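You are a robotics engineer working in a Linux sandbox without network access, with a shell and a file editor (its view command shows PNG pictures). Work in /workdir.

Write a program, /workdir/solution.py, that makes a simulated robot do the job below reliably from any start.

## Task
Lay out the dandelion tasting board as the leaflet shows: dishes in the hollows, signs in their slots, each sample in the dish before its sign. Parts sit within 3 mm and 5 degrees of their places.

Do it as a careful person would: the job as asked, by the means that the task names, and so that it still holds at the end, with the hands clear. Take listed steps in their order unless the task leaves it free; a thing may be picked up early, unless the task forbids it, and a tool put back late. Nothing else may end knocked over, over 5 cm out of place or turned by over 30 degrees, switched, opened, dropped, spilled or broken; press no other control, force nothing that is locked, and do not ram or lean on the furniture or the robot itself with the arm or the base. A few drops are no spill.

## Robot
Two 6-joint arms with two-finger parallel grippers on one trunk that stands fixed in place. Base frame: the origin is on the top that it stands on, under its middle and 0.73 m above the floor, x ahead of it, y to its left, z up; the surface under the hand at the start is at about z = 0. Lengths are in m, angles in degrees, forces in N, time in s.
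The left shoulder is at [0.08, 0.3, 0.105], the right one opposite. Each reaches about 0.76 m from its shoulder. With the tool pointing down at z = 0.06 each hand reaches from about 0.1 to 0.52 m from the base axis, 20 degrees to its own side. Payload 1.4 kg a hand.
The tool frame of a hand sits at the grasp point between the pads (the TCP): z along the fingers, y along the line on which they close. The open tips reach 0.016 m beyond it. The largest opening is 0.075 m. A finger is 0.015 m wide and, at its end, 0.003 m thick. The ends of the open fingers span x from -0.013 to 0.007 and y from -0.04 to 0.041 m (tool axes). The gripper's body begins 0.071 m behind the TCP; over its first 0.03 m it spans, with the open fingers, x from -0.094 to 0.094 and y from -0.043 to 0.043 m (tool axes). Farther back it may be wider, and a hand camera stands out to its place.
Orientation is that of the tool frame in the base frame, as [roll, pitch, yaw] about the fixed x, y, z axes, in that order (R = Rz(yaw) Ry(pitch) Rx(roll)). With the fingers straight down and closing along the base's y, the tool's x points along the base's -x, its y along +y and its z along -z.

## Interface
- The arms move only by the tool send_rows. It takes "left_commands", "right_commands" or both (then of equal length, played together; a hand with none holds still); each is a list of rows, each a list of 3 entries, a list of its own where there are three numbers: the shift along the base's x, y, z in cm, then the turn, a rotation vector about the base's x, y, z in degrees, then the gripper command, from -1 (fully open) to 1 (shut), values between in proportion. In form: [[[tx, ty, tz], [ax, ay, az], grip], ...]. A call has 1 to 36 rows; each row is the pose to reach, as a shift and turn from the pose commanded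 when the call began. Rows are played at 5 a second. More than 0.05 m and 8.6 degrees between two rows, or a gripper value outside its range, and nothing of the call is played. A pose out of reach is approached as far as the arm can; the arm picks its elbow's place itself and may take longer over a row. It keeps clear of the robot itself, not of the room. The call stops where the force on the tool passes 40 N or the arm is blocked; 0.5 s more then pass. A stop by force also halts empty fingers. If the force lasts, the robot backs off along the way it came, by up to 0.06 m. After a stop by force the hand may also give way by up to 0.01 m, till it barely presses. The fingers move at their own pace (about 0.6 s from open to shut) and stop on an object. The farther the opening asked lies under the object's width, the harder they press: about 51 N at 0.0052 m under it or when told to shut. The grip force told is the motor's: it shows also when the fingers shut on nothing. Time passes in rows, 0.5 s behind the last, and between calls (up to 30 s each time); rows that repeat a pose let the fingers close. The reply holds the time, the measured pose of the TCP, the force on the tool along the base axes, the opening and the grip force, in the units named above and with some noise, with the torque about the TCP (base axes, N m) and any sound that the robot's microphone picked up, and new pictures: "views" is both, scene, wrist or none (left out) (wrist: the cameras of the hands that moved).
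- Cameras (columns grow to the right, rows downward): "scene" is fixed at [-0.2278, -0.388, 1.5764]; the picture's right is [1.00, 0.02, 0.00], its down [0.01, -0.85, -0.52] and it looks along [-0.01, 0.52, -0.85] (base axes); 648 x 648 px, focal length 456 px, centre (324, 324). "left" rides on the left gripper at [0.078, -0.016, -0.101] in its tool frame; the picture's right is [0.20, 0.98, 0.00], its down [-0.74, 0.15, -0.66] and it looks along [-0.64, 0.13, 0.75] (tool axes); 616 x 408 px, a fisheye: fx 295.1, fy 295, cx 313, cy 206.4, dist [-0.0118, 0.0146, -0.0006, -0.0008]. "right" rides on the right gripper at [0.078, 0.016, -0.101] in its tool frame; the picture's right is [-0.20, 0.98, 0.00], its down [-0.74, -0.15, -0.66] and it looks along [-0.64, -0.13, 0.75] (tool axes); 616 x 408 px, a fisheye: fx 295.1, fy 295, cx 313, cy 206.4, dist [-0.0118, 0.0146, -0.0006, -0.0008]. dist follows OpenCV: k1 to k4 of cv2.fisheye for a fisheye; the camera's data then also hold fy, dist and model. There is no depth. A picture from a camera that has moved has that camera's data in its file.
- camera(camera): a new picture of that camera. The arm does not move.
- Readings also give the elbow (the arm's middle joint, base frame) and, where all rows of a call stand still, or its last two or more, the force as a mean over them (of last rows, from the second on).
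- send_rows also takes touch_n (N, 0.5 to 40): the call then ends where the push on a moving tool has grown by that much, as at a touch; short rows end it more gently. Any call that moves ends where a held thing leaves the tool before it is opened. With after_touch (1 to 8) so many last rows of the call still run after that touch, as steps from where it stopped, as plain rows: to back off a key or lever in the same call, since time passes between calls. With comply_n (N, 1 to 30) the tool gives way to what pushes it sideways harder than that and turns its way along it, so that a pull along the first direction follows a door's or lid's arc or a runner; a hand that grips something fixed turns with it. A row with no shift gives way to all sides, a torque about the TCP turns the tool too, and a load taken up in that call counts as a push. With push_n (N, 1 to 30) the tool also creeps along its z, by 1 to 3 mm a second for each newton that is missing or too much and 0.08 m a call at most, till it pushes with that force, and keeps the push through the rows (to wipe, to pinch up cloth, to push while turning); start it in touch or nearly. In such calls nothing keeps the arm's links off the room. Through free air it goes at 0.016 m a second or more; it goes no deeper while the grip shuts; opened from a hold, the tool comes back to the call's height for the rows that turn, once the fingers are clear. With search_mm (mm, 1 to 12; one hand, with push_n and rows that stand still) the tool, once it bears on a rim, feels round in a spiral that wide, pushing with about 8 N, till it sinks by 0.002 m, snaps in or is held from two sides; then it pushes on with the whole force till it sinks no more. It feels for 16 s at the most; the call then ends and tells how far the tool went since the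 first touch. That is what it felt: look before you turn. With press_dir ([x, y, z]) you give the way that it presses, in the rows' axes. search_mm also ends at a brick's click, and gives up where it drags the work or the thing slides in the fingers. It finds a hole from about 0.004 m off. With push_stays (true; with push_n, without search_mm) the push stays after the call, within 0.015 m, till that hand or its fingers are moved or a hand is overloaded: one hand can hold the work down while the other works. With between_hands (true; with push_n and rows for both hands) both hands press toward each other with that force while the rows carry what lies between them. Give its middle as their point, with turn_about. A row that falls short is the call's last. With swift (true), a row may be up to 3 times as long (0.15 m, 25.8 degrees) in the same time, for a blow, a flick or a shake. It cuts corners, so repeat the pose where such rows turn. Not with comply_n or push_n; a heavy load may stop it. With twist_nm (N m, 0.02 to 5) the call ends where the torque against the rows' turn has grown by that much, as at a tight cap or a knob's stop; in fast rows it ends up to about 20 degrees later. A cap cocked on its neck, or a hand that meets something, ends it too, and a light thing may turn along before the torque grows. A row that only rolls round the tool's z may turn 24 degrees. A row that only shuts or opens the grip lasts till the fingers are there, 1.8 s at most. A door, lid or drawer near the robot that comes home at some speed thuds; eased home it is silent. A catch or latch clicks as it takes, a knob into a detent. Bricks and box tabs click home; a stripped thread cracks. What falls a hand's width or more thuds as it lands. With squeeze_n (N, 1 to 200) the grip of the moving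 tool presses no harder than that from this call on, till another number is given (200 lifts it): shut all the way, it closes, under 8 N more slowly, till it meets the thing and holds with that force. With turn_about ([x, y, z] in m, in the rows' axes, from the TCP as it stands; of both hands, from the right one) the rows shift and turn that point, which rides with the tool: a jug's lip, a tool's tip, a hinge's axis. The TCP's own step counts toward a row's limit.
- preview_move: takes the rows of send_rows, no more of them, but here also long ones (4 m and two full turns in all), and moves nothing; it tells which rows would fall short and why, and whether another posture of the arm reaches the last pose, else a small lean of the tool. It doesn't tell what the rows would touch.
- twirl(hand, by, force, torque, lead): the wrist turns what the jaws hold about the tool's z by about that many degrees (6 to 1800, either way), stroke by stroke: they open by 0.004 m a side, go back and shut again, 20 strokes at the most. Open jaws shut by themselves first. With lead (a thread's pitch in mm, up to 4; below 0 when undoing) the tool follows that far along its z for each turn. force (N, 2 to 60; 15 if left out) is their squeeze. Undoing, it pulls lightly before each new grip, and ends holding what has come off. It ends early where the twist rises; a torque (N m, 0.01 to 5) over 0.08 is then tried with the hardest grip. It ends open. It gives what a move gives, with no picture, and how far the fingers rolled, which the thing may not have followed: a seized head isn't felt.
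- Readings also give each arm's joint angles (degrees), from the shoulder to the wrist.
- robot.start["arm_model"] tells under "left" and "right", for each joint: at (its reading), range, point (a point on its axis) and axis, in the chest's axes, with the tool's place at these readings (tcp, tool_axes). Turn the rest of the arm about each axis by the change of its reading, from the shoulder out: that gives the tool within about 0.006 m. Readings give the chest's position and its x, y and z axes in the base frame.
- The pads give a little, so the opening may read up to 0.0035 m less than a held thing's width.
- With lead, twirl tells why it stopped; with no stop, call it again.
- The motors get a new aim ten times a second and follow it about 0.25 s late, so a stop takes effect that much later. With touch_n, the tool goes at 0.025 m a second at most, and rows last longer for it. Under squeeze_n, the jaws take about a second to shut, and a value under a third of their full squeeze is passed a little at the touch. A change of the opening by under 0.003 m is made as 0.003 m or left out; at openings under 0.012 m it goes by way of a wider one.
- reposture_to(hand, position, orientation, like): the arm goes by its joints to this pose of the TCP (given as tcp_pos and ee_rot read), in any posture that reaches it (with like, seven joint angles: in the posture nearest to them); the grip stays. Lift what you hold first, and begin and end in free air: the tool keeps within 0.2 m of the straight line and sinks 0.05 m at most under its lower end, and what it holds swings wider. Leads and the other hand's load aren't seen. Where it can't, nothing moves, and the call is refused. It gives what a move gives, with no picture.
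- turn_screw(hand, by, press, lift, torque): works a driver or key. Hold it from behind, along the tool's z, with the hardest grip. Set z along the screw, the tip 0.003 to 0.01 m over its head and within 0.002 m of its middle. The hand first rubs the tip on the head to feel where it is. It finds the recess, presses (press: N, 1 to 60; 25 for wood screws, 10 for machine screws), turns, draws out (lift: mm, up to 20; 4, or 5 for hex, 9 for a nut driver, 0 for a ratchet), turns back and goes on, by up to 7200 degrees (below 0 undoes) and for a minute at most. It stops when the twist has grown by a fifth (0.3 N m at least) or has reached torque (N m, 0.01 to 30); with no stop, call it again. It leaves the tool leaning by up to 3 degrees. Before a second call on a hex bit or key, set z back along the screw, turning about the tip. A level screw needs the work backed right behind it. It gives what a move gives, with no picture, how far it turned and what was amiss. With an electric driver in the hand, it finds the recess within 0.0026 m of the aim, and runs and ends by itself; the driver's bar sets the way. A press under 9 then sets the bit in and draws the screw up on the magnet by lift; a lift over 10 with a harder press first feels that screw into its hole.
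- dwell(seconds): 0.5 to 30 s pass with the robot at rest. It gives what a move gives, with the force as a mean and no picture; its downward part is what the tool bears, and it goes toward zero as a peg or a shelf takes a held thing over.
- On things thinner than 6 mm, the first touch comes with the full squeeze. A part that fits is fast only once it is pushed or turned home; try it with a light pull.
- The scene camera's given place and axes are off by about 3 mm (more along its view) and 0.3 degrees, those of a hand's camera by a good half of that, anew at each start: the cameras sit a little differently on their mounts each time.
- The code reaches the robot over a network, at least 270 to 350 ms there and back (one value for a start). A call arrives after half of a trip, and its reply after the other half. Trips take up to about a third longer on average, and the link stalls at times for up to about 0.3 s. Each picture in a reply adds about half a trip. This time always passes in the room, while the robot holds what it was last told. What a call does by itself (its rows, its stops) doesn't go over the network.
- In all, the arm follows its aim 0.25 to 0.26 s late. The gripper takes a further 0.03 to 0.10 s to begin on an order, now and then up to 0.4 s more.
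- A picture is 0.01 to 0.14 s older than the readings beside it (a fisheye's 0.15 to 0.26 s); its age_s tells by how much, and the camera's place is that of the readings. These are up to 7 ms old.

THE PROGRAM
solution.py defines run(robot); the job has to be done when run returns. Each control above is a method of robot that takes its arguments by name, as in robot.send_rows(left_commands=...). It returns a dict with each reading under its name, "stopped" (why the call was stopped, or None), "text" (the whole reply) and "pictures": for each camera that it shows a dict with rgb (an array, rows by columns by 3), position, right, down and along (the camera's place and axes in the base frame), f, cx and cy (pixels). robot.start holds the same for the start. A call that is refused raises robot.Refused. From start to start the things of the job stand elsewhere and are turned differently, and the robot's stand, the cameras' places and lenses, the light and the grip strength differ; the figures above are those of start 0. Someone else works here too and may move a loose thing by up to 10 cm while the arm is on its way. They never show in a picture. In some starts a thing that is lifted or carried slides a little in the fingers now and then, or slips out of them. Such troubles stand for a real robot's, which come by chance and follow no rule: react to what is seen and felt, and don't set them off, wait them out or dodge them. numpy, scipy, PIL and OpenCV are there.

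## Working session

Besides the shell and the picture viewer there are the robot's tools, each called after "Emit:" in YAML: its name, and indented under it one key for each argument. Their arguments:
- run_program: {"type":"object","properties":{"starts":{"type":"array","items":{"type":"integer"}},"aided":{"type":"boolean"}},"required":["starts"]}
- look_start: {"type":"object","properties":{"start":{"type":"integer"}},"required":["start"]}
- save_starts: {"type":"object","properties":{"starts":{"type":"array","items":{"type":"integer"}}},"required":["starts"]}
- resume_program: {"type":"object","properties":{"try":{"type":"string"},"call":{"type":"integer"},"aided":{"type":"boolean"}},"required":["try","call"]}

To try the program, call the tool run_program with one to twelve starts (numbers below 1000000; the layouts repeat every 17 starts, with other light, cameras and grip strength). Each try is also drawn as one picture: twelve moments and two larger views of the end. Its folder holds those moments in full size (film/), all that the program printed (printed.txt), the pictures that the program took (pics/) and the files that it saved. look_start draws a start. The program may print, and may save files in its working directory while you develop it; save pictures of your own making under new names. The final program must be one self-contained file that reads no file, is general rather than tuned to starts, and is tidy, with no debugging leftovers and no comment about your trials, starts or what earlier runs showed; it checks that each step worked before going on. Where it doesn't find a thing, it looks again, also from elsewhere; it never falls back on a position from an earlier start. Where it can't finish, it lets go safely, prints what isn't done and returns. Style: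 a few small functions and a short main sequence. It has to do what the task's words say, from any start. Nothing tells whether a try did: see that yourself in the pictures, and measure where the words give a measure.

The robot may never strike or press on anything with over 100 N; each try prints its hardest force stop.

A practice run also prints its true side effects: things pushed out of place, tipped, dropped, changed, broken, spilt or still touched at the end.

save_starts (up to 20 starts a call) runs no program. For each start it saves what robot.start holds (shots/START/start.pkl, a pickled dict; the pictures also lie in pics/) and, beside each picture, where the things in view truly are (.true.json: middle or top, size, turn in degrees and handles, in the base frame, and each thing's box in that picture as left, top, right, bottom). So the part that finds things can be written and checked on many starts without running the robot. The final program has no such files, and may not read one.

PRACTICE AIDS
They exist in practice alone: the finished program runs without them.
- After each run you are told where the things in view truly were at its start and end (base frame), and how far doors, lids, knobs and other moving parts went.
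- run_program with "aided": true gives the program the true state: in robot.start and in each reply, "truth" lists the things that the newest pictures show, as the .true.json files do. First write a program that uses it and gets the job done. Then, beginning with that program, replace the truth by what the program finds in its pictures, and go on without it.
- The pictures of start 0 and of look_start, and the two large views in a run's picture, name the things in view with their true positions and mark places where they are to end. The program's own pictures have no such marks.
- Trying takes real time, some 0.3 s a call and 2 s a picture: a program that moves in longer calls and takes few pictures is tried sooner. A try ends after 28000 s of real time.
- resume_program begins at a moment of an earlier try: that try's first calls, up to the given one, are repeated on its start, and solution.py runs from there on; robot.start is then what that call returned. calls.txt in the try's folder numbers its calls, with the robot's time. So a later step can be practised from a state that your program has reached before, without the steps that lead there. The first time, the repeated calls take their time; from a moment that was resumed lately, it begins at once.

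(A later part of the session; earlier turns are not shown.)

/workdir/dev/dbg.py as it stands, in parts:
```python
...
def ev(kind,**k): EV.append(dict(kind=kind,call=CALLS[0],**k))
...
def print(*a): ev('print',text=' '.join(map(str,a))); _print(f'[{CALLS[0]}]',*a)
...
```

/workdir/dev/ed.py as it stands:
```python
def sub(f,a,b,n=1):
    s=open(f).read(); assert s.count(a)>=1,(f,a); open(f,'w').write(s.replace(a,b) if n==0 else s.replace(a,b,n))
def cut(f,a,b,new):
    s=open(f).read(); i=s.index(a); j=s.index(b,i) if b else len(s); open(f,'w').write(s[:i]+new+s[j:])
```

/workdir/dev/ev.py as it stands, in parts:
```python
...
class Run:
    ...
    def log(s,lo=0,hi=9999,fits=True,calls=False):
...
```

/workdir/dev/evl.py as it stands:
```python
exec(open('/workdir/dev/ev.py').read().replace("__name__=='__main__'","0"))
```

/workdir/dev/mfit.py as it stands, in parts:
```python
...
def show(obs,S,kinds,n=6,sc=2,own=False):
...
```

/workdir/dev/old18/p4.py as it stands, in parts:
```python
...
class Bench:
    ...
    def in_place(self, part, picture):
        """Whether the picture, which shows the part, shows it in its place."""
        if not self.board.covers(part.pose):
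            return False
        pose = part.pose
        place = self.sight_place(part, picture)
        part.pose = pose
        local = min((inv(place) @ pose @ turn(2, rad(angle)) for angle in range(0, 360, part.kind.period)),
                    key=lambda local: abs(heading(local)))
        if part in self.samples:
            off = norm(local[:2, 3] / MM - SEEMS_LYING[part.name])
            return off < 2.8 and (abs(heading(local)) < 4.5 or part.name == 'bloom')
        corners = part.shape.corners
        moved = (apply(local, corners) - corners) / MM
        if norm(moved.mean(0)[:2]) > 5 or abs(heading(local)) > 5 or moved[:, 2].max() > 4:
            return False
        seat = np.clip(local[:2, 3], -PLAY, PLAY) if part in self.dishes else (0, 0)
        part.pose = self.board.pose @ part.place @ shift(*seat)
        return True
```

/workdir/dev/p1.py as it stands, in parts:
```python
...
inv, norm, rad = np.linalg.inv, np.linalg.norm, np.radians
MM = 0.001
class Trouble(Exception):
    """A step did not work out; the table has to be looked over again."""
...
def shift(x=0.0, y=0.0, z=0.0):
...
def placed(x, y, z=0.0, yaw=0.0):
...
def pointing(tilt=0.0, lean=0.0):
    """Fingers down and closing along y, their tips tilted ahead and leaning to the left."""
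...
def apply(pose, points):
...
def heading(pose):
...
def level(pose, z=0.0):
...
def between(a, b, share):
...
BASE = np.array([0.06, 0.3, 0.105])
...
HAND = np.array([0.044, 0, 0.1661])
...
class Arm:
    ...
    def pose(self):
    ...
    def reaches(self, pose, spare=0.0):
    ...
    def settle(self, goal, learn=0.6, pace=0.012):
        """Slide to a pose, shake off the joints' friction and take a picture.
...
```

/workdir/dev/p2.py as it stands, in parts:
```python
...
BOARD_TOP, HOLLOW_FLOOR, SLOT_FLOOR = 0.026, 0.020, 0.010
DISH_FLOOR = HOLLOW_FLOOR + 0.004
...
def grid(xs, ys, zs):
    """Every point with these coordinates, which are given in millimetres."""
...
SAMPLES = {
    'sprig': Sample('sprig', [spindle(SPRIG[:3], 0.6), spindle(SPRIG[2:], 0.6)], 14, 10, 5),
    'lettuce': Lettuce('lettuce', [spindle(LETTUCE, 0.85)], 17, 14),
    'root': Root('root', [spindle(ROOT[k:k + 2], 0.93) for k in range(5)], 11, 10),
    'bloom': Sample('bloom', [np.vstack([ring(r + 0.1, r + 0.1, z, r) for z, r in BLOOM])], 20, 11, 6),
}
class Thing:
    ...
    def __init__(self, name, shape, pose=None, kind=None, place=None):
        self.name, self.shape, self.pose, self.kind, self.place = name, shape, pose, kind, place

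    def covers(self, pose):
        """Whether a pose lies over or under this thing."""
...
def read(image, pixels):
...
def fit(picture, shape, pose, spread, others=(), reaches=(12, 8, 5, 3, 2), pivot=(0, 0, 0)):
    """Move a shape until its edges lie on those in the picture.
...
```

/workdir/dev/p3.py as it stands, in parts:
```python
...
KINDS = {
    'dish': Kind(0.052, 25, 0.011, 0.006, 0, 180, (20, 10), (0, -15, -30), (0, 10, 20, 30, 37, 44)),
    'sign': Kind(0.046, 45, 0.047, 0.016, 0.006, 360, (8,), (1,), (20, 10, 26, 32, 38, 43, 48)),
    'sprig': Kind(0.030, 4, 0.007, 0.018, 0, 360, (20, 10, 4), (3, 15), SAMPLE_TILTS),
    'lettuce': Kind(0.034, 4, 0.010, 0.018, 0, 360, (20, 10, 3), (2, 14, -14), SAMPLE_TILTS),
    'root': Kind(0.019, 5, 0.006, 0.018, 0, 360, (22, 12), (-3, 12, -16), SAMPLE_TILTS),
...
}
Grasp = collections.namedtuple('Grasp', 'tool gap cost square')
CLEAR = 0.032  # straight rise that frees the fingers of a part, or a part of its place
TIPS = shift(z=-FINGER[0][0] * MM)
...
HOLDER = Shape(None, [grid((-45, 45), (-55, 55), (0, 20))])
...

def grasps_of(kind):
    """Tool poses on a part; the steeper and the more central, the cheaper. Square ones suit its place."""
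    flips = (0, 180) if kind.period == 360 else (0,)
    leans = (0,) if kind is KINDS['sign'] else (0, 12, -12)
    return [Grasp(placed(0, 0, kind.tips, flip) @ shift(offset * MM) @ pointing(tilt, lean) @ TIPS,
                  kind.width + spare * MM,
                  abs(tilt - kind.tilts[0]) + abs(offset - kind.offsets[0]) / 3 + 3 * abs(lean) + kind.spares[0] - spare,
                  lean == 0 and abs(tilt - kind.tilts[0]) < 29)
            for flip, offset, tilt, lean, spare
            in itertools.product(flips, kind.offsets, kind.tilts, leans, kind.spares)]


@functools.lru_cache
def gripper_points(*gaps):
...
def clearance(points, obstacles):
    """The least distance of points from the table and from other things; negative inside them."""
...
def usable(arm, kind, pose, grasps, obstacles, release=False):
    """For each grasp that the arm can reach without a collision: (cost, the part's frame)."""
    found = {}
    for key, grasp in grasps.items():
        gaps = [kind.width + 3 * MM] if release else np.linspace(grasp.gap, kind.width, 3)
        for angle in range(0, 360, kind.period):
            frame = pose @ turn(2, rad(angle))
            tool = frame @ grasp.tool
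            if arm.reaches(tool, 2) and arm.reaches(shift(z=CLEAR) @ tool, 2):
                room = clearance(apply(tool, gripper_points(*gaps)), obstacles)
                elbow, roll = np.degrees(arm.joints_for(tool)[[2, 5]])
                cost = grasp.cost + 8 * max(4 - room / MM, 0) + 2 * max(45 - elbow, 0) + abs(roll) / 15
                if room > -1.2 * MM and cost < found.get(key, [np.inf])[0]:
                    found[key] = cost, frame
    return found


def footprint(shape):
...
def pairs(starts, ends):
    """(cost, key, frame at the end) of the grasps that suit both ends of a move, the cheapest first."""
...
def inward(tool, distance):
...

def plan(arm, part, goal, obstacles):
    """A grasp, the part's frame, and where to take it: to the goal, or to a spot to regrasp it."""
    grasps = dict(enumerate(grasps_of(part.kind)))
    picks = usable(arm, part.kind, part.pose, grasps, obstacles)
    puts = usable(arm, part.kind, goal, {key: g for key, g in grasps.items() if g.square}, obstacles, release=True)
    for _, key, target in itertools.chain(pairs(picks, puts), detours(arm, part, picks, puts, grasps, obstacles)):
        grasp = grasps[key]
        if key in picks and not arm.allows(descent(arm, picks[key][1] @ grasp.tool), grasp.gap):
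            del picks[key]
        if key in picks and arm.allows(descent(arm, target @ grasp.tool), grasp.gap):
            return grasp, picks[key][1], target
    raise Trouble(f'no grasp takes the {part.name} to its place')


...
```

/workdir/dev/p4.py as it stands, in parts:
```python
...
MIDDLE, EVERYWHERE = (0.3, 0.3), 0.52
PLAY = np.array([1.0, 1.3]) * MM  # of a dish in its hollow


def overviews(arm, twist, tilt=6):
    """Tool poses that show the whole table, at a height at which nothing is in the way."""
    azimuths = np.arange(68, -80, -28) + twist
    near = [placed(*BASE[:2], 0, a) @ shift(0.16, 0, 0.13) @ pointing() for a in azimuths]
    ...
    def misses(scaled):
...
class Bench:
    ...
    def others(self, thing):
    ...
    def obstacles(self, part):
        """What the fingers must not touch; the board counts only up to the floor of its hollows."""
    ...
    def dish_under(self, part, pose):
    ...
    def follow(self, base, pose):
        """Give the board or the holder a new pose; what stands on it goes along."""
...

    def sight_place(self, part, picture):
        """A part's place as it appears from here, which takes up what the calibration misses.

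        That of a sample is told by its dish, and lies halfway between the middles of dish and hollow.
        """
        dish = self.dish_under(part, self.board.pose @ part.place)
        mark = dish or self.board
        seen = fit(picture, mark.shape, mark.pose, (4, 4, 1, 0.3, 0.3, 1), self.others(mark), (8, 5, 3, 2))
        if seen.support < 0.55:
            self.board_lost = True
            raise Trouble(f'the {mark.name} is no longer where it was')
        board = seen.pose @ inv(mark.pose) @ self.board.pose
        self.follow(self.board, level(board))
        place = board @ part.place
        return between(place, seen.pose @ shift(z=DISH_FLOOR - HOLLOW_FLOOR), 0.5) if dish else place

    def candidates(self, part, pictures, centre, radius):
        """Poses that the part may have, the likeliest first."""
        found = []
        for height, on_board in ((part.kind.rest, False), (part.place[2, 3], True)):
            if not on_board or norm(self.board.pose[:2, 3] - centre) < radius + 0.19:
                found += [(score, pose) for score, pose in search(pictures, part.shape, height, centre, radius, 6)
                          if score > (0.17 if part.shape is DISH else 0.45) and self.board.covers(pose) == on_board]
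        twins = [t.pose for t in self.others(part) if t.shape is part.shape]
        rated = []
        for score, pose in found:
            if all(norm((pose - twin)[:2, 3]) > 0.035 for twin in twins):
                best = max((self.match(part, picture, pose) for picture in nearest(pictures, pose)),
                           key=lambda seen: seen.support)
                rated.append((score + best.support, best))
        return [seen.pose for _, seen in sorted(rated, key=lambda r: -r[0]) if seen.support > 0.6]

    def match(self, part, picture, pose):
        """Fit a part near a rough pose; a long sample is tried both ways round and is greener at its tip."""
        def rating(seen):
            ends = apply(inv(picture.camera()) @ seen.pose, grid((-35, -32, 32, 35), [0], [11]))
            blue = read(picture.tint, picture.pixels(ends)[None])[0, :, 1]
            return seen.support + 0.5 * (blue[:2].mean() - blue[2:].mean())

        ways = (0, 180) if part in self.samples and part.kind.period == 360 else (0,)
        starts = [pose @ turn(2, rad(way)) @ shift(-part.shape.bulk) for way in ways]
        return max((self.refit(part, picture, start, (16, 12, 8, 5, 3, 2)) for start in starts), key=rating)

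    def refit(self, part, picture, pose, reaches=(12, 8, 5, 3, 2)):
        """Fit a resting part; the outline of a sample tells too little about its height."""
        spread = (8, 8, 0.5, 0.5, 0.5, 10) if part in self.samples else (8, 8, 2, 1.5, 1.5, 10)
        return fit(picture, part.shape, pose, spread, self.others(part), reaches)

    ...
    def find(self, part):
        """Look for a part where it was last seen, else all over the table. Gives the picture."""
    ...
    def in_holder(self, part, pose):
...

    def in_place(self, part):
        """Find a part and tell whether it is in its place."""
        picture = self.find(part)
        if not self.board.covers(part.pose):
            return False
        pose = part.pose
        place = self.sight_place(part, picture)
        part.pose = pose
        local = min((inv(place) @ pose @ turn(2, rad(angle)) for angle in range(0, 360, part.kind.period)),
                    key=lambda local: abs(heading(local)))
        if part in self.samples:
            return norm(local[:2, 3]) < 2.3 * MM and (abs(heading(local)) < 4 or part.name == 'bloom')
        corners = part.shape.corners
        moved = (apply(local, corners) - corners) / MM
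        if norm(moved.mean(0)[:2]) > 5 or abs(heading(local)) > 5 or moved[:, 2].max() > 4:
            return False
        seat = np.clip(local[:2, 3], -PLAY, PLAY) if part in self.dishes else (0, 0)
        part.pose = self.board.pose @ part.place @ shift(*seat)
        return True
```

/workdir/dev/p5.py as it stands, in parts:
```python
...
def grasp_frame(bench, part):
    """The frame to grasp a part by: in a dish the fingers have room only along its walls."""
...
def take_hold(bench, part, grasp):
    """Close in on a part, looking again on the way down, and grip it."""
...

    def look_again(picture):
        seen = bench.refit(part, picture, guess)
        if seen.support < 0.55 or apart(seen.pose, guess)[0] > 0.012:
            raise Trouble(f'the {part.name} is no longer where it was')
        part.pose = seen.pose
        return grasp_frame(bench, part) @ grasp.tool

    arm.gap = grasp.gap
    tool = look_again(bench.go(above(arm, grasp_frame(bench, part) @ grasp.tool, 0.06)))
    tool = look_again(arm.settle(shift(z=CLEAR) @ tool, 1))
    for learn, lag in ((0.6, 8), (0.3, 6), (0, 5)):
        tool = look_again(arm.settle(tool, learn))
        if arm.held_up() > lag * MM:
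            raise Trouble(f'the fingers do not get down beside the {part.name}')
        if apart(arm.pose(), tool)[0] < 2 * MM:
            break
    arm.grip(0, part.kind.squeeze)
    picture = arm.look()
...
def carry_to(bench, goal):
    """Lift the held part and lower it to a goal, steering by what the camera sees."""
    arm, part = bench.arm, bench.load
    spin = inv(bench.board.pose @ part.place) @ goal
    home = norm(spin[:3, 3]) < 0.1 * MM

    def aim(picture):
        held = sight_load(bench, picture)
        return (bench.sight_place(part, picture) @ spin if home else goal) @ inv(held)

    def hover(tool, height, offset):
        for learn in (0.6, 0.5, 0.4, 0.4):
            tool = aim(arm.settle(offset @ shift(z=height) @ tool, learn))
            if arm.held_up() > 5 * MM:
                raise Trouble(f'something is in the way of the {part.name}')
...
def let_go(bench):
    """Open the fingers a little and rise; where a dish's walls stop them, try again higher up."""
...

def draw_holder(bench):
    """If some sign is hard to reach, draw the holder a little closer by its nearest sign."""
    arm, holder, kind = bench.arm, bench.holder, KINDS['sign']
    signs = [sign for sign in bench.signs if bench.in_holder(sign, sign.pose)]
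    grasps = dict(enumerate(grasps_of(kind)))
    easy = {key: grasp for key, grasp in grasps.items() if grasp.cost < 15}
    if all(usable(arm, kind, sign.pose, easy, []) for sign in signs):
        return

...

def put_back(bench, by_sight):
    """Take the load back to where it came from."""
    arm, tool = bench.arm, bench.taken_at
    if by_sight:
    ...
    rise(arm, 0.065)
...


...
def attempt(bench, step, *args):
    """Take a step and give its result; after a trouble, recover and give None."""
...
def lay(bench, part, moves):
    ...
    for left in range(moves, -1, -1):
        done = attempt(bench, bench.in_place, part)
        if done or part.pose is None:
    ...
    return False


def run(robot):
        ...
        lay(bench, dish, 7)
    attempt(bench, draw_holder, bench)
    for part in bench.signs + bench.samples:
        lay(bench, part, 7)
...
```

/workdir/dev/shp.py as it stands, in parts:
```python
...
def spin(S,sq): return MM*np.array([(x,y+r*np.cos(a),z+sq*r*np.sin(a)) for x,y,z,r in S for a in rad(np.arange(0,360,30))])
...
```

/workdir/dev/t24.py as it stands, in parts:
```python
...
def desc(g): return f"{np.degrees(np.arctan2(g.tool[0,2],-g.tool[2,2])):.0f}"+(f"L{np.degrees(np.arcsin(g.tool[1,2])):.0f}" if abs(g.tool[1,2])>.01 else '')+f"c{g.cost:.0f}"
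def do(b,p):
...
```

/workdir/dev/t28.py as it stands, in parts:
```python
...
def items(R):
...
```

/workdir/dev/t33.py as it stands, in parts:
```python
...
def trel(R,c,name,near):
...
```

```bash
cd /workdir/dev; python3 - <<'EOF'
exec(open('/workdir/dev/evl.py').read())
R=Run('019_start107')
R.log(273,288)
R.show([285,286,287,288],1,None,2)
EOF
```

```text
273   fit refit lettuce s0.95 n106 moved [ 1.2 -0.9  0.3 -0.  -0.1 -0.3] err [0.66 1.14 0.49] -0.1 tilt 0/0.1
273   fit sight_place dish s0.96 n158 moved [ 0.2  0.5 -0.3 -0.1  0.1 -0.4] err [ 0.76  1.05 -0.33] -1.2 tilt 0/0.1
273 LAY root
274   fit refit root s0.98 n126 moved [ 0.6 -0.6 -0.1  0.   0.1 -0.4] err [-1.35  2.19  0.24] -0.6 tilt 0/0.1
275    call 6 plan/allows/grip [204.9 337.  112.3] F [-0.4, 0.0, 0.7] op 0.0409 0.0 
278   fit refit root s0.91 n116 moved [-0.2 -0.5 -0.   0.  -0.  -0.1] err [-0.82  1.96  0.24] -0.7 tilt 0/0.1
279   settle take_hold [ 0.1  -0.14  0.31] goal [225.1  337.99  53.96] tilt 0
279   fit refit root s0.90 n117 moved [ 0.1 -1.3  0.1  0.  -0.1 -0.3] err [-0.    2.19  0.34] -0.9 tilt 0/0.0
280   settle take_hold [-0.17  0.27  0.28] goal [225.9  338.19  22.05] tilt 0
280   fit refit root s0.86 n112 moved [ 0.5 -1.4 -0.   0.  -0.1  0.3] err [0.08 2.67 0.24] -0.3 tilt 0/0.1
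281    call 6 move/take_hold/grip [222.9 339.1  18.2] F [0.2, 0.4, 0.5] op 0.0198 4.4 
282   fit refit root s0.78 n66 moved [ 0.3  0.9  0.  -0.  -0.1  1.5] err [0.16 2.98 0.25] -0.9 tilt 0/0.0
285   fit slid root s0.90 n79 moved [-0.9  0.4 -2.4 -0.1  1.1  1.8] err [ 0.84  0.58 -1.03] -1.0 tilt 2/1.1
285   fit sight_place dish s0.78 n99 moved [-2.9 -1.7  1.1  0.  -0.   0.6] err [-7.82  0.53  1.07] -0.6 tilt 0/0.0
286   settle carry_to [ 0.51  0.51 -0.4 ] goal [324.25 237.7   77.83] tilt 1
286   fit slid root s0.92 n81 moved [-1.1  0.3 -2.1 -0.   1.2  1.7] err [ 1.75 -0.14 -0.66] -0.6 tilt 1/0.1
286   fit sight_place dish s0.75 n91 moved [-0.4  0.1  1.1  0.   0.   0.1] err [-8.21  0.6   1.06] -0.5 tilt 0/0.0
287   settle hover [-0.6  -0.64  0.08] goal [324.01 237.86  70.44] tilt 1
287   fit slid root s0.93 n82 moved [-1.5  0.3 -1.5 -0.   1.6  1.9] err [ 1.03 -0.15 -0.04] -0.4 tilt 1/0.5
287   fit sight_place dish s0.73 n85 moved [-0.4 -0.2  1.1  0.   0.   0.1] err [-8.62  0.44  1.13] -0.4 tilt 0/0.0
288   settle hover [ 2.21 -1.14  7.  ] goal [323.85 237.66  49.96] tilt 2
288   fit slid root s0.60 n50 moved [ 1.7 -0.6  1.4  0.1  3.6 -0.1] err [ 5.35 -1.09  3.56] -2.5 tilt 13/1.0
288   fit slid root s0.13 n14 moved [ 0.3  0.8  1.6  0.1  1.  -1.3] err [3.27 0.54 5.67] -3.5 tilt 13/31.6
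288   fit slid root s0.35 n29 moved [ 1.3 -0.7  1.8  0.1  2.1 -1.5] err [ 4.51 -1.02  5.26] -3.8 tilt 13/15.4
288   fit slid root s0.60 n50 moved [ 1.7 -0.6  1.4  0.1  3.6 -0.1] err [ 5.35 -1.09  3.56] -2.5 tilt 13/1.0
288   fit slid root s0.90 n79 moved [-2.   0.1 -1.5 -0.   0.1  1.8] err [0.26 0.1  0.2 ] -0.5 tilt 13/12.5
288   fit slid root s0.64 n52 moved [-0.   0.7 -3.2 -0.  -4.9  3. ] err [-0.52  0.77 -1.93] 0.9 tilt 13/22.6
288   fit slid root s0.14 n12 moved [-0.5  0.4 -0.2 -0.   0.5 -0.9] err [ 3.64  0.07 -1.32] -3.0 tilt 13/32.1
288   fit slid root s0.29 n25 moved [ 1.3  0.2  1.4  0.1  1.9 -2.5] err [ 4.91 -0.24 -0.1 ] -4.9 tilt 13/15.6
288   fit slid root s0.68 n60 moved [ 0.6 -0.2  2.4  0.3  7.3  0.2] err [ 5.17 -0.65 -0.57] -2.1 tilt 13/4.8
288   fit slid root s0.87 n76 moved [-1.8  0.3  2.1  0.1 -0.3  1.8] err [ 1.43  0.19 -1.34] -0.5 tilt 13/12.1
288   fit slid root s0.80 n59 moved [ 2.   0.3 -0.5 -0.1 -5.   1.6] err [ 2.76  0.12 -5.43] -0.5 tilt 13/22.4
288   fit sight_place dish s0.70 n82 moved [ 0.3 -0.2  0.4  0.  -0.  -0. ] err [-8.37  0.26  0.43] -0.4 tilt 0/0.0
288 PRINT Trying again: something is in the way of the root
```

View /workdir/dev/m.png

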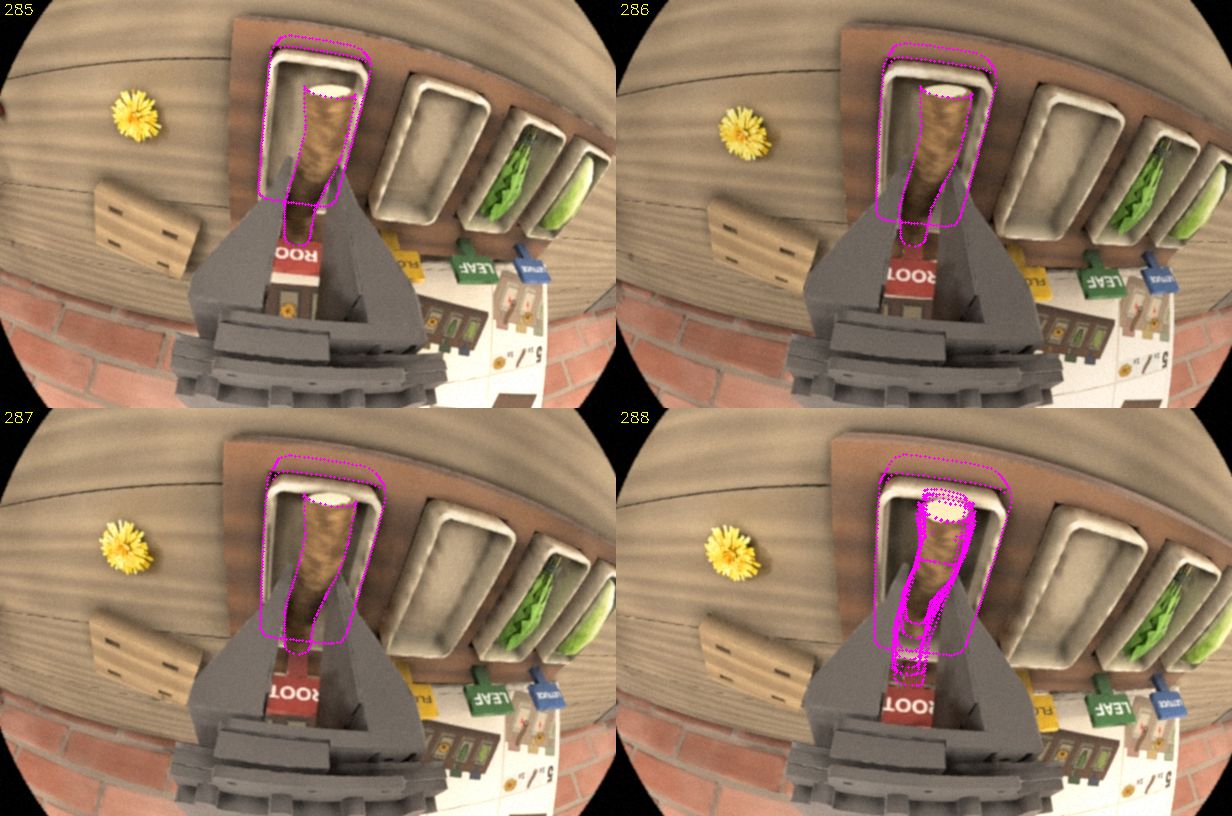

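```bash
cd /workdir/dev; cat > t46.py <<'EOF'
# sample checks: estimate against truth, relative to the dish
exec(open("/workdir/dev/t33.py").read().split("\nif __name__")[0])
res=collections.defaultdict(list)
for n in sorted(sum((glob.glob(f'/workdir/runs/{r}*') for r in sys.argv[1:]),[])):
    if not os.path.exists(n+'/ev.pkl'): continue
    R=Run(os.path.basename(n)); who={e['call']:e['who'] for e in R.ev if e['kind']=='call'}; name=None; last=None; row=[]
    for e in R.ev:
        if e['kind']=='lay': name=e['name']
        if e['kind']=='fit' and name in SAMPLES and e['shape']==name and e['who']=='refit': last=e
        if e['kind']=='fit' and name in SAMPLES and e['who'] in('sight_place','sight') and e['shape']=='dish' and 'find' in who[e['call']] and last['pic']==e['pic']:
            a=trel(R,e['call'],name,last['pose'])
            if not a or norm(a[0][:2])>8: continue
            l=(inv(e['pose'])@last['pose'])[:2,3]*1000; seat=None
            res[name].append([*(l-a[0][:2]),*a[0][:2]]); row.append('%s(%.1f %.1f|%.0f %.0f s%.2f)'%(name[:3],*l,*a[0][:2],e['support']))
    print(n[-3:],*row)
for k,v in res.items(): v=np.array(v); print(k,len(v),v.mean(0),v.std(0))
EOF
python3 t46.py 019; python3 lg.py 019_start112 300 365 | cut -c1-150 | grep -v "rise\|allows"; mv /workdir/runs/019_start104 /workdir/runs/x19_start104; mv /workdir/runs/019_start113 /workdir/runs/x19_start113; python3 t33.py 019
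```

```text
102 spr(0.2 -0.1|-1 0 s1.00) let(-1.6 -1.0|-1 -1 s0.99) roo(-0.8 -0.1|-1 0 s1.00) blo(-0.2 0.7|1 1 s0.99) spr(-0.0 -0.2|-1 0 s1.00) let(-1.6 -1.1|-1 -1 s1.00) roo(-0.6 -0.1|-1 0 s1.00) blo(-0.3 0.3|1 1 s1.00)
106 spr(-1.5 -1.0|-1 -1 s0.96) let(1.3 -0.8|2 0 s0.99) roo(-0.8 0.4|-1 -0 s1.00) blo(-2.9 -1.2|-2 -0 s1.00) blo(-3.3 -0.2|-2 1 s1.00) blo(-3.7 -1.4|-3 -0 s1.00) blo(-3.7 -1.0|-2 -0 s1.00) blo(-3.0 -0.9|-2 -0 s1.00) blo(-2.3 -1.2|-2 -1 s1.00) blo(-2.6 -0.4|-2 -0 s1.00) spr(-1.8 -1.2|-1 -1 s1.00) spr(-1.3 -1.1|-1 -1 s0.99) let(1.3 -0.8|2 0 s0.99) roo(-1.2 0.4|-1 -0 s1.00) blo(-3.1 -1.0|-2 -0 s1.00) blo(-2.6 -1.1|-3 -1 s1.00) blo(-1.7 -1.0|-1 -1 s1.00)
107 spr(-1.8 -0.7|-2 -0 s0.97) let(1.0 -0.9|1 -1 s0.96) blo(-1.4 -1.2|-1 -2 s1.00) spr(-2.4 -0.8|-2 -0 s1.00) spr(-1.9 -0.8|-2 -0 s0.99) let(1.0 -0.9|1 -1 s1.00) blo(-1.8 -1.5|-1 -2 s1.00) blo(-0.6 -0.1|-1 -0 s1.00)
108 spr(-1.6 -0.6|0 0 s1.00) let(-0.6 -1.3|0 -1 s1.00) blo(-2.0 -0.2|-1 -0 s1.00) spr(-1.6 -0.7|0 0 s1.00) let(-0.9 -1.4|0 -1 s0.98) blo(7.0 -0.3|-1 -0 s0.79) blo(-2.8 -0.8|-2 -1 s1.00) blo(-1.8 -0.9|-1 -1 s1.00)
109 let(-1.1 -1.1|0 0 s0.97) roo(-0.5 0.7|-1 0 s1.00) blo(-2.1 -1.1|-1 -1 s1.00) blo(-2.4 -0.5|-1 -1 s1.00) blo(-2.1 -0.8|-1 -1 s1.00) blo(-0.5 -0.4|1 -0 s1.00) let(-1.4 -1.3|0 0 s0.96) roo(-0.2 0.4|-1 0 s1.00) blo(-0.5 -0.7|1 -0 s1.00)
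110 spr(-0.3 -0.1|0 0 s1.00) let(-0.1 -0.5|1 0 s1.00) roo(-1.8 0.4|-1 -0 s0.97) blo(-3.6 3.3|-2 3 s1.00) blo(-2.3 0.1|-2 -0 s1.00) spr(0.2 0.1|0 0 s0.98) let(0.1 -0.5|1 0 s1.00) roo(-1.3 0.3|-1 -0 s0.99) blo(-2.2 0.3|-2 -0 s1.00)
111 spr(-1.7 -0.0|-2 -0 s1.00) let(-2.1 -1.6|-1 -1 s0.95) roo(0.9 0.2|-0 1 s1.00) blo(-1.8 -0.8|-1 -1 s1.00) spr(-1.9 -0.1|-2 -0 s1.00) let(-2.0 -1.7|-1 -1 s0.97) let(-1.9 -1.1|-1 -1 s0.96) roo(0.7 0.2|-0 1 s1.00) blo(-1.9 0.0|-1 -1 s1.00)
112 spr(-1.4 -0.6|0 -1 s1.00) let(-0.1 -1.1|0 -1 s1.00) roo(-0.8 0.4|-1 -0 s1.00) blo(-2.3 -1.3|-1 -1 s1.00) blo(-2.3 -0.8|-1 -1 s0.99) spr(-1.1 -0.5|0 -1 s1.00) let(-0.3 -1.1|0 -1 s1.00) roo(-0.9 0.5|-1 -0 s1.00) blo(-2.3 -1.1|-1 -1 s1.00) blo(-2.8 -1.2|-2 -1 s1.00) blo(-2.6 0.0|-1 1 s1.00)
114 spr(0.3 -0.6|-0 0 s1.00) let(-0.7 -0.8|0 -1 s1.00) roo(-0.5 0.5|-1 -0 s0.99) blo(-1.5 1.0|-2 1 s1.00) spr(-0.4 -0.6|-0 0 s1.00) let(-0.8 -0.6|0 -1 s1.00) roo(-1.0 0.5|-1 -0 s0.99) blo(-2.0 0.8|-2 1 s1.00)
118 spr(-0.9 -1.0|0 -1 s1.00) let(-2.6 -1.2|-2 -1 s0.96) let(-2.2 -1.8|-1 -2 s0.99) let(-2.4 -0.4|-2 -0 s1.00) roo(-0.1 -0.3|-1 -0 s1.00) blo(-1.4 -0.5|-1 -1 s1.00) spr(-0.3 -0.9|0 -1 s1.00) let(-2.8 -0.7|-2 -0 s0.96) let(-2.1 -0.7|-2 -1 s0.98) roo(0.2 -0.2|-1 -0 s0.99) blo(-1.7 -0.7|-1 -1 s1.00)
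sprig 20 [-0.33 -0.22 -0.73 -0.37] [0.76 0.38 0.84 0.49]
lettuce 24 [-0.72 -0.31 -0.23 -0.7 ] [0.38 0.44 1.16 0.56]
root 16 [ 0.32  0.14 -0.88  0.12] [0.52 0.47 0.31 0.34]
bloom 38 [-0.63 -0.09 -1.23 -0.37] [1.52 0.53 0.98 0.96]
300 move/take_hold op56.3 miss[ 0. -0.8 -0.2] z46 <0.92 e[1 0 0] y43 t0/0>
301 take_hold/grip op38.2 g4
302 take_hold/look op38.2 g4 <0.87 e[ 1 1 -1] y41 t1/0>
305 carry_to/go op38.2 g4 <0.88 e[ 1 1 -1] y41 t1/0>
306 move/carry_to op38.2 g5 miss[-0.5 -1. -0.4] z75 <0.98 e[ 1 0 -1] y41 t1/0>
307 carry_to/hover op38.2 g4 miss[0.4 0.6 0.9] z68 <0.95 e[ 1 1 -2] y41 t1/0>
308 carry_to/hover op38.2 g4 miss[-0.3 0.1 -0.3] z48 <1.00 e[ 1 1 -1] y41 t1/1>
309 let_go/grip op41.0
312 find/go op75.0 <0.97 e[-1 0 0] y-48 t0/0> LAY dish for the root
313 find/go op75.0 <1.00 e[ 1 -1 1] y0 t0/1> LAY dish for the bloom
314 find/go op75.0 <1.00 e[1 0 0] y-0 t0/0> LAY dish for the sprig
315 find/go op75.0 <1.00 e[ 0 -1 0] y0 t0/1> LAY dish for the lettuce
316 find/go op75.0 <1.00 e[-1 0 0] y-0 t0/1> LAY root sign
317 find/go op75.0 <0.97 e[ 0 -1 -1] y0 t0/1> LAY bloom sign
318 find/go op75.0 <0.98 e[ 0 1 -1] y-0 t0/2> LAY sprig sign
319 find/go op75.0 <0.89 e[ 0 0 -2] y-1 t0/1> LAY lettuce sign
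320 find/go op75.0 <0.92 e[ 0 1 -2] y-1 t3/2> LAY sprig
321 find/go op75.0 <0.99 e[-1 0 -1] y0 t0/0> LAY lettuce
322 find/go op75.0 <0.96 e[-1 0 1] y1 t0/0> LAY root
323 find/go op75.0 <0.93 e[ 2 -1 0] y1 t0/0> LAY bloom
324 find/go op75.0 <1.00 e[0 0 0] y-48 t0/0>
328 take_hold/go op56.0 <0.93 e[ 0 -1 0] y41 t0/0>
329 move/take_hold op56.0 miss[ 0.2 -0.7 -0.3] z78 <0.94 e[0 0 0] y41 t0/0>
330 move/take_hold op56.0 miss[ 0.5 0.4 -0.8] z46 <0.96 e[1 0 0] y41 t0/0>
331 take_hold/grip op37.9 g4
332 take_hold/look op37.9 g5 <0.94 e[ 2 0 -1] y39 t2/0>
335 carry_to/go op37.9 g4 <0.95 e[ 0 1 -1] y38 t1/0>
336 move/carry_to op37.9 g5 miss[-1.5 1.  0.4] z74 <0.76 e[1 1 0] y39 t2/0>
337 carry_to/hover op37.9 g4 miss[ 0.6 -0.9 -0.2] z68 <0.84 e[2 0 0] y39 t1/1>
338 carry_to/hover op37.9 g5 miss[0. 0. 0.1] z67 <0.86 e[1 0 0] y39 t2/0>
339 carry_to/hover op37.9 g4 miss[ 0.2 -0.5 0.2] z47 <1.00 e[1 0 0] y39 t2/0>
340 let_go/grip op40.9
343 find/go op74.9 <0.98 e[0 0 0] y-51 t0/0>
347 take_hold/go op55.8 <0.93 e[0 0 0] y39 t0/0>
348 move/take_hold op55.8 miss[ 0.2 0.2 -0.1] z78 <0.96 e[ 1 -1 0] y39 t0/0>
349 move/take_hold op55.8 miss[0.4 0. 0.1] z46 <0.96 e[ 1 -1 0] y41 t0/0>
350 take_hold/grip op37.8 g5
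351 take_hold/look op37.8 g5 <1.00 e[2 0 0] y40 t0/0>
354 carry_to/go op37.8 g5 <0.95 e[ 1 -1 0] y40 t0/0>
355 move/carry_to op37.8 g5 miss[0.8 0.3 1.1] z75 <0.95 e[ 1 -1 -1] y40 t0/0>
356 carry_to/hover op37.8 g5 miss[-1.1 -0.2 -1.9] z68 <0.93 e[2 0 0] y40 t1/0>
357 carry_to/hover op37.8 g5 miss[-1.2 -0.2 0.4] z68 <0.86 e[ 1 0 -1] y40 t0/0>
358 carry_to/hover op37.8 g5 miss[-0.5 0.2 0.6] z68 <0.98 e[ 2 0 -1] y40 t0/0>
359 carry_to/hover op37.8 g4 miss[-0.2 -0.6 -0.8] z48 <1.00 e[ 2 0 -1] y40 t1/0>
360 carry_to/hover op37.8 g5 miss[-0.4 0.4 -0.6] z48 <0.97 e[ 2 -1 -1] y40 t1/0>
361 let_go/grip op40.8
364 find/go op74.8 <0.98 e[-1 -1 0] y-52 t0/0>
365 go op74.8 PRINT Not in its place: bloom

('bloom', False) 17
   mean est-true [ 0.79  0.1  -1.24] release [-0.46 -0.14 -2.24] final [-1.51 -0.45] est [-0.26 -0.2 ] [ 0.01  1.41 37.04]
   sd            [0.76 0.4  0.34]         [0.69 0.33 0.42]       [0.91 0.67]     [0.3  0.39] [0.16 0.6  1.07]
('bloom', True) 10
   mean est-true [ 0.71 -0.1  -1.64] release [-0.27 -0.11 -2.9 ] final [-1.07 -0.17] est [-0.09 -0.16] [ 0.02  1.2  36.8 ]
   sd            [1.06 0.92 0.83]         [0.64 0.55 1.22]       [0.88 1.36]     [0.48 0.54] [0.15 0.87 1.23]
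('lettuce', False) 4
   mean est-true [ 0.3   0.69 -2.14] release [-0.99 -0.31 -6.75] final [-1.44 -1.08] est [-0.16 -0.08] [-2.26  2.25 33.35]
   sd            [0.29 0.28 0.2 ]         [0.04 0.83 0.43]       [0.53 0.69]     [0.45 0.38] [0.27 0.43 0.39]
('lettuce', True) 10
   mean est-true [ 0.31  0.51 -1.83] release [ 0.8   0.04 -6.2 ] final [ 0.02 -0.68] est [-0.48 -0.21] [-1.76  2.1  33.69]
   sd            [0.32 0.47 0.71]         [0.98 0.43 0.87]       [1.1  0.49]     [0.26 0.52] [0.47 0.54 0.54]
('root', True) 8
   mean est-true [ 0.53  0.05 -0.42] release [-0.12 -0.01 -2.5 ] final [-0.88  0.12] est [-0.23  0.17] [-0.01  0.75 19.61]
   sd            [0.44 0.44 0.33]         [0.33 0.02 0.87]       [0.31 0.34]     [0.29 0.35] [0.68 0.43 0.23]
('sprig', True) 9
   mean est-true [ 0.58  0.08 -1.5 ] release [-0.21 -0.1  -1.67] final [-0.64 -0.35] est [ 0.15 -0.17] [ 0.03  0.56 30.02]
   sd            [0.7  0.3  0.53]         [0.42 0.32 0.67]       [0.82 0.48]     [0.37 0.38] [0.26 0.5  0.11]
```

```bash
cd /workdir/dev; python3 - <<'EOF'
from ed import *
# --- grasps: margin on reach, and another grasp after a failed one
sub('p2.py','''        self.name, self.shape, self.pose, self.kind, self.place = name, shape, pose, kind, place
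''','''        self.name, self.shape, self.pose, self.kind, self.place = name, shape, pose, kind, place
        self.tried = []  # tilts of the grasps that have not worked on it
''')
sub('p3.py',"'tool gap cost square')","'tool gap tilt cost square')")
cut('p3.py',"def grasps_of(kind):","@functools.lru_cache",'''def grasps_of(part):
    """Numbered tool poses on a part; the steeper and the more central, the cheaper. Square ones suit its place."""
    kind, grasps = part.kind, {}
    flips = (0, 180) if kind.period == 360 else (0,)
    leans = (0,) if kind is KINDS['sign'] else (0, 12, -12)
    for flip, offset, tilt, lean, spare in itertools.product(flips, kind.offsets, kind.tilts, leans, kind.spares):
        tool = placed(0, 0, kind.tips, flip) @ shift(offset * MM) @ pointing(tilt, lean) @ TIPS
        slant = abs(tilt - kind.tilts[0])
        cost = slant + abs(offset - kind.offsets[0]) / 3 + 3 * abs(lean) + kind.spares[0] - spare
        grasps[len(grasps)] = Grasp(tool, kind.width + spare * MM, tilt, cost + 9 * part.tried.count(tilt),
                                    lean == 0 and slant < 29)
    return grasps


''')
sub('p3.py','''                cost = grasp.cost + 8 * max(4 - room / MM, 0) + 2 * max(45 - elbow, 0) + abs(roll) / 15
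''','''                cost = grasp.cost + 8 * max(4 - room / MM, 0) + 2 * max(45 - elbow, 0) + abs(roll) / 15
                cost += 25 * sum(not arm.reaches(shift(z=CLEAR) @ inward(tool, -more * MM)) for more in (4, 8))
''')
cut('p3.py',"def plan(arm, part, goal, obstacles):","    puts = usable(",'''def plan(arm, part, start, goal, obstacles):
    """A grasp, the part's frame at the start, and where to take it: to the goal, or to a spot to regrasp it."""
    grasps = grasps_of(part)
    picks = usable(arm, part.kind, start, grasps, obstacles)
''')
# --- seeing
sub('p4.py','''PLAY = np.array([1.0, 1.3]) * MM  # of a dish in its hollow
''','''PLAY = np.array([1.0, 1.3]) * MM  # of a dish in its hollow

# How far from its middle (mm along and across the dish) a sample's outline puts it: held, and lying.
SEEMS_HELD = {'sprig': (0.7, 0.2), 'lettuce': (0.3, 0.5), 'root': (0.7, 0), 'bloom': (1.1, 0.1)}
SEEMS_LYING = {'sprig': (-0.4, -0.2), 'lettuce': (-0.7, -0.3), 'root': (0.3, 0.1), 'bloom': (-0.8, -0.1)}
''')
cut('p4.py',"    def sight_place(self, part, picture):","    def candidates(",'''    def sight(self, thing, picture, reaches):
        """The board or a dish on it as it appears from here, which takes up what the calibration misses."""
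        seen = fit(picture, thing.shape, thing.pose, (4, 4, 1, 0.3, 0.3, 1), self.others(thing), reaches)
        if seen.support < 0.55:
            self.board_lost = thing is self.board
            raise Trouble(f'the {thing.name} is no longer where it was')
        return seen.pose

    def sight_place(self, part, picture):
        """A part's place. That of a sample is told by its dish: halfway between its middle and the hollow's."""
        board = self.sight(self.board, picture, (12, 8, 5, 3, 2))
        self.follow(self.board, level(board))
        dish = self.dish_under(part, board @ part.place)
        if dish is None:
            return board @ part.place
        seen = self.sight(dish, picture, (6, 4, 3, 2))
        hollow = seen @ inv(dish.pose) @ self.board.pose @ part.place
        return between(hollow, seen @ shift(z=DISH_FLOOR - HOLLOW_FLOOR), 0.5)

''')
sub('p4.py',"self.refit(part, picture, start, (16, 12, 8, 5, 3, 2))","self.refit(part, picture, start, 10, (16, 12, 8, 5, 3, 2))")
sub('p4.py',"def refit(self, part, picture, pose, reaches=","def refit(self, part, picture, pose, yaw=10, reaches=")
sub('p4.py',"(8, 8, 0.5, 0.5, 0.5, 10) if part in self.samples else (8, 8, 2, 1.5, 1.5, 10)","(8, 8, 0.5, 0.5, 0.5, yaw) if part in self.samples else (8, 8, 2, 1.5, 1.5, yaw)")
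sub('p4.py',"def in_place(self, part):","def in_place(self, part, tolerance):")
sub('p4.py',"""            return norm(local[:2, 3]) < 2.3 * MM and (abs(heading(local)) < 4 or part.name == 'bloom')""","""            off = norm(local[:2, 3] / MM - SEEMS_LYING[part.name])
            return off < tolerance and (abs(heading(local)) < 1.7 * tolerance or part.name == 'bloom')""")
# --- moving
sub('p5.py',"        seen = bench.refit(part, picture, guess)\n        if seen.support < 0.55","        seen = bench.refit(part, picture, guess, 2)\n        if seen.support < 0.55")
sub('p5.py',"    arm.gap = grasp.gap\n","    arm.gap = grasp.gap\n    part.tried.append(grasp.tilt)\n")
sub('p5.py',"    home = norm(spin[:3, 3]) < 0.1 * MM\n","    home = norm(spin[:3, 3]) < 0.1 * MM\n    spin = shift(*MM * np.array(SEEMS_HELD.get(part.name, (0, 0)))) @ spin\n")
cut('p5.py',"def draw_holder(bench):","def put_back(",'''def draw_holder(bench, home):
    """If some sign is hard to reach, draw the holder by its nearest sign, a few centimetres from home at most."""
    arm, holder = bench.arm, bench.holder
    signs = [sign for sign in bench.signs if bench.in_holder(sign, sign.pose)]

    def picks_for(sign):
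        picks = usable(arm, sign.kind, sign.pose, grasps_of(sign), bench.obstacles(sign))
        return sorted((cost, key) for key, (cost, _) in picks.items())

    def stretch(sign, goal):
        tool = shift(z=CLEAR) @ goal @ inv(holder.pose) @ sign.pose @ grasps_of(sign)[0].tool
        return norm(tool[:3, 3] - tool[:3, :3] @ HAND - BASE)

    def is_free(goal):
        ways = [apply(between(holder.pose, goal, share), footprint(HOLDER)) for share in (0.5, 1)]
        return clearance(np.vstack(ways), [thing for thing in bench.others(holder) if thing not in signs]) > 8 * MM

    if all(any(cost < 60 and grasps_of(sign)[key].tilt < 35 for cost, key in picks_for(sign)) for sign in signs):
        return True
    sign = min(signs, key=lambda sign: stretch(sign, holder.pose))
    bench.find(sign)
    if not picks_for(sign):
        raise Trouble('the signs are out of reach')
    farthest = sorted(signs, key=lambda sign: stretch(sign, holder.pose))[-2:]
    goals = [home @ placed(x, y, 0, yaw) for yaw in range(-20, 21, 5)
             for x, y, _ in grid(range(-36, 37, 6), range(-36, 37, 6), [0]) if np.hypot(x, y) < 0.037]
    goal = next(filter(is_free, sorted(goals, key=lambda goal: max(stretch(s, goal) for s in farthest))), home)
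    take_hold(bench, sign, grasps_of(sign)[picks_for(sign)[0][1]])
    start = arm.pose()
    try:
        for _ in range(2):
            arm.settle(goal @ inv(holder.pose) @ start, 0, 0.004)
        arm.settle(level(arm.pose() @ inv(start)) @ start, 0)
    finally:
        bench.follow(holder, level(arm.pose() @ inv(start) @ holder.pose))
        sign.pose = arm.pose() @ bench.held
        let_go(bench)
    sign.tried.pop()
    return True


def move(bench, part):
    """Take a part to its place, or to a spot from which the next grasp can."""
    start, place = grasp_frame(bench, part), bench.board.pose @ part.place
    if part in bench.samples and not bench.dish_under(part, place):
        raise Trouble(f'there is no dish for the {part.name}')
    grasp, frame, goal = plan(bench.arm, part, start, place, bench.obstacles(part))
    part.pose = part.pose @ inv(start) @ frame
    take_hold(bench, part, grasp)
    carry_to(bench, goal)
    let_go(bench)
    part.tried.pop()


''')
sub('p5.py',"attempt(bench, bench.in_place, part)","attempt(bench, bench.in_place, part, 2.2 if left > 4 else 2.7)")
sub('p5.py',"    attempt(bench, draw_holder, bench)\n","    home = bench.holder.pose\n    any(attempt(bench, draw_holder, bench, home) for _ in range(4))\n")
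EOF
cat t24.py
```

```text
exec(open('/workdir/dev/off.py').read())
import lay as L
D0=pickle.load(open('ds0.pkl','rb')); D0={k:D0[k] for k in ('first','mount','errors')}
def bench_for(s):
    a=A(D0,False); a.allows=lambda *k:True; b=Bench(a); T=true_things(dict(truth=L.truth(s)))
    b.board.pose=[t for t in T if t.shape is BOARD][0].pose
    for p in b.parts:
        c=[t for t in T if t.shape is p.shape]
        if c: p.pose=c[0].pose; T.remove(c[0])
    b.holder.pose=level(np.mean([s.pose for s in b.signs],0)); b.signs.sort(key=lambda sign: apply(inv(b.holder.pose), sign.pose[:3, 3])[0])
    return b
def desc(g): return f"{np.degrees(np.arctan2(g.tool[0,2],-g.tool[2,2])):.0f}"+(f"L{np.degrees(np.arcsin(g.tool[1,2])):.0f}" if abs(g.tool[1,2])>.01 else '')+f"c{g.cost:.0f}"
def do(b,p):
    o=[]
    for k in range(3):
        try: g,fr,goal=plan(b.arm,p,b.board.pose@p.place,b.obstacles(p))
        except Trouble as e: o.append(p.name[:3]+'FAIL'); p.pose=b.board.pose@p.place; break
        final=b.board.covers(goal)
        o.append(p.name[:1]+desc(g)+('' if final else f'>({goal[0,3]:.2f},{goal[1,3]:.2f},{heading(goal):.0f})')); p.pose=goal
        if final: break
    return o
if __name__=='__main__':
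  for s in range(17):
    b=bench_for(s); t0=time.time(); b.dishes.sort(key=lambda d:norm(d.pose[:2,3]-BASE[:2]))
    for d,y in zip(b.dishes,ROWS.values()): d.place=shift(HOLLOW_X,y,HOLLOW_FLOOR)
    print(s,' '.join(x for p in b.dishes+b.signs+b.samples if p.pose is not None for x in do(b,p)),f'{time.time()-t0:.0f}s')
```

```bash
cd /workdir/dev; python3 - <<'EOF'
from ed import *
cut('p5.py',"def draw_holder(bench, home):","    start = arm.pose()\n    try:",'''def holder_goal(bench, signs, home):
    """The free pose, a few centimetres from home at most, in which the holder's signs are best reached."""
    holder = bench.holder
    wrists = [inv(holder.pose) @ shift(z=CLEAR) @ sign.pose @ grasps_of(sign)[0].tool @ shift(*-HAND) for sign in signs]

    def is_free(goal):
        ways = [apply(between(holder.pose, goal, share), footprint(HOLDER)) for share in (0.5, 1)]
        return clearance(np.vstack(ways), [thing for thing in bench.others(holder) if thing not in signs]) > 8 * MM

    goals = [home @ placed(x, y, 0, yaw) for yaw in range(-20, 21, 5)
             for x, y, _ in grid(range(-36, 37, 6), range(-36, 37, 6), [0]) if np.hypot(x, y) < 0.037]
    goals.sort(key=lambda goal: max(norm((goal @ wrist)[:3, 3] - BASE) for wrist in wrists))
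    return next(filter(is_free, goals), home)


def draw_holder(bench, home):
    """If some sign is hard to reach, draw the holder a little closer by its nearest sign."""
    arm, holder = bench.arm, bench.holder
    signs = [sign for sign in bench.signs if bench.in_holder(sign, sign.pose)]
    if all(any(arm.reaches(shift(z=CLEAR) @ inward(sign.pose @ grasp.tool, -4 * MM))
               for grasp in grasps_of(sign).values() if grasp.tilt < 35) for sign in signs):
        return True
    sign = min(signs, key=lambda sign: norm(sign.pose[:2, 3] - BASE[:2]))
    bench.find(sign)
    picks = usable(arm, sign.kind, sign.pose, grasps_of(sign), bench.obstacles(sign))
    if not picks:
        raise Trouble('the signs are out of reach')
    goal = holder_goal(bench, signs, home)
    take_hold(bench, sign, grasps_of(sign)[pairs(picks, picks)[0][1]])
''')
sub('t24.py',"plan(b.arm,p,b.board.pose@p.place","plan(b.arm,p,p.pose,b.board.pose@p.place")
sub('t24.py',"    print(s,","""    G=[]; b.find=lambda p:None
    def take_hold(b,sign,g): G.append('DRAW '+sign.name[:3]+desc(g)); b.held=inv(g.tool); b.arm.P=sign.pose@g.tool; b.arm.pose=lambda:b.arm.P; b.arm.settle=lambda P,*a:setattr(b.arm,'P',P); sign.tried.append(0)
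    def let_go(b): pass
    D=[x for p in b.dishes for x in do(b,p)]; draw_holder(b,b.holder.pose)
    print(s,*D,*G,""")
sub('t24.py',"b.dishes+b.signs+b.samples if","b.signs+b.samples if")
EOF
python3 t24.py
```

```text
0 d0c0 d0c0 d10c10 d20c30 l20c0 r20c0 b32c12 s20c0 s-8c8 l0c0 r0c0 b0c0 1s
1 d0c0 d0c0 d0c0 d30c35>(0.38,0.55,38) d0c0 r20c0 l20c0 s20c0 b20c0 s-0c0>(0.25,0.35,95) s0c0 l0c0 r0c0 b0c0 5s
2 d0c0 d0c0 d0c0 d0c0 DRAW roo26c6 l20c0 r20c0 b32c12 s26c6 s0c0 l0c0 r0c0 b0c0 2s
3 d0c0 d0c0 d10c10 d20c25 r20c0 l20c0 b20c0 s20c0 s0c4 l0c0 r0c0 b0c0 1s
4 d0c0 d0c0 d20c20 d37c37>(0.30,0.63,54) d0c0 r20c0 l20c0 s20c0 b20c0 s0c0 l0c0 r0c0 b0c0 3s
5 d0c0 d0c0 d0c5 d0L12c36>(0.32,0.62,50) d0c0 l20c0 r20c0 b20c0 s20c0 s8c8>(0.17,0.43,130) s0c0 l0c0 r0c0 b0c0 5s
6 d0c0 d0c0 d10c10 d20c20 r20c0 l20c0 s20c0 b20c0 s0c0 l0c4 r0c0 b0c0 2s
7 d0c0 d0c0 d0c5 d20c20 l20c0 r20c0 b26c6 s20c0 s0c0 l0c0 r-0c0>(0.22,0.18,44) r0c0 b0c0 4s
8 d0c0 d0c0 d0c0 d0c0 DRAW roo26c6 r20c0 l26c6 s32c12 b38c18 s-35c35>(0.17,0.17,-90) s0c0 l0c0 r-0c0>(0.20,0.08,43) r0c0 b0c0 5s
9 d0c0 d0c0 d10c10 d20c20 DRAW roo20c0 l20c0 r20c0 b26c6 s20c0 s-0c0>(0.23,0.41,-68) s0c0 r0c0 b0c0 3s
10 d0c0 d0c0 d10c10 d30c35>(0.32,0.62,50) d0c0 r20c0 l20c0 s20c0 b20c0 s0c0 l0c0 r0c0 b0c0 3s
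11 d0c0 d10c10 d20c20 d44c44>(0.32,0.62,50) d0c0 l20c0 r20c0 b26c6 s20c0 s-0c0>(0.23,0.45,121) s0c0 l0c0 r0c0 b0c0 5s
12 d0c0 d0c0 d0c0 d10c10 DRAW roo48c28 r26c6 l38c18 b48c28 s38c18 s0c0 l0c0 r-0c0>(0.20,0.16,35) r0c0 b0c0 4s
13 d0c0 d0c0 d10c10 d30c35>(0.36,0.57,42) d0c0 l20c0 r20c0 b20c0 s20c0 s-0c0>(0.27,0.45,115) s0c0 l0c0 r0c0 b0c0 5s
14 d0c0 d0c5 d0c0 d20c30 l20c0 r20c0 b20c0 s20c0 s-8c12 r0c0 b0c0 1s
15 d0c0 d0c0 d20c20 d37c42>(0.32,0.62,50) d0c0 l20c0 r20c0 s20c0 b26c6 s0c0 l0c0 r0c0 b0c0 3s
16 d0c0 d0c0 d10c15 d30c30>(0.36,0.57,42) d0c0 r20c0 l20c0 b20c0 s20c0 s0c0 r0c0 b0c0 3s
```

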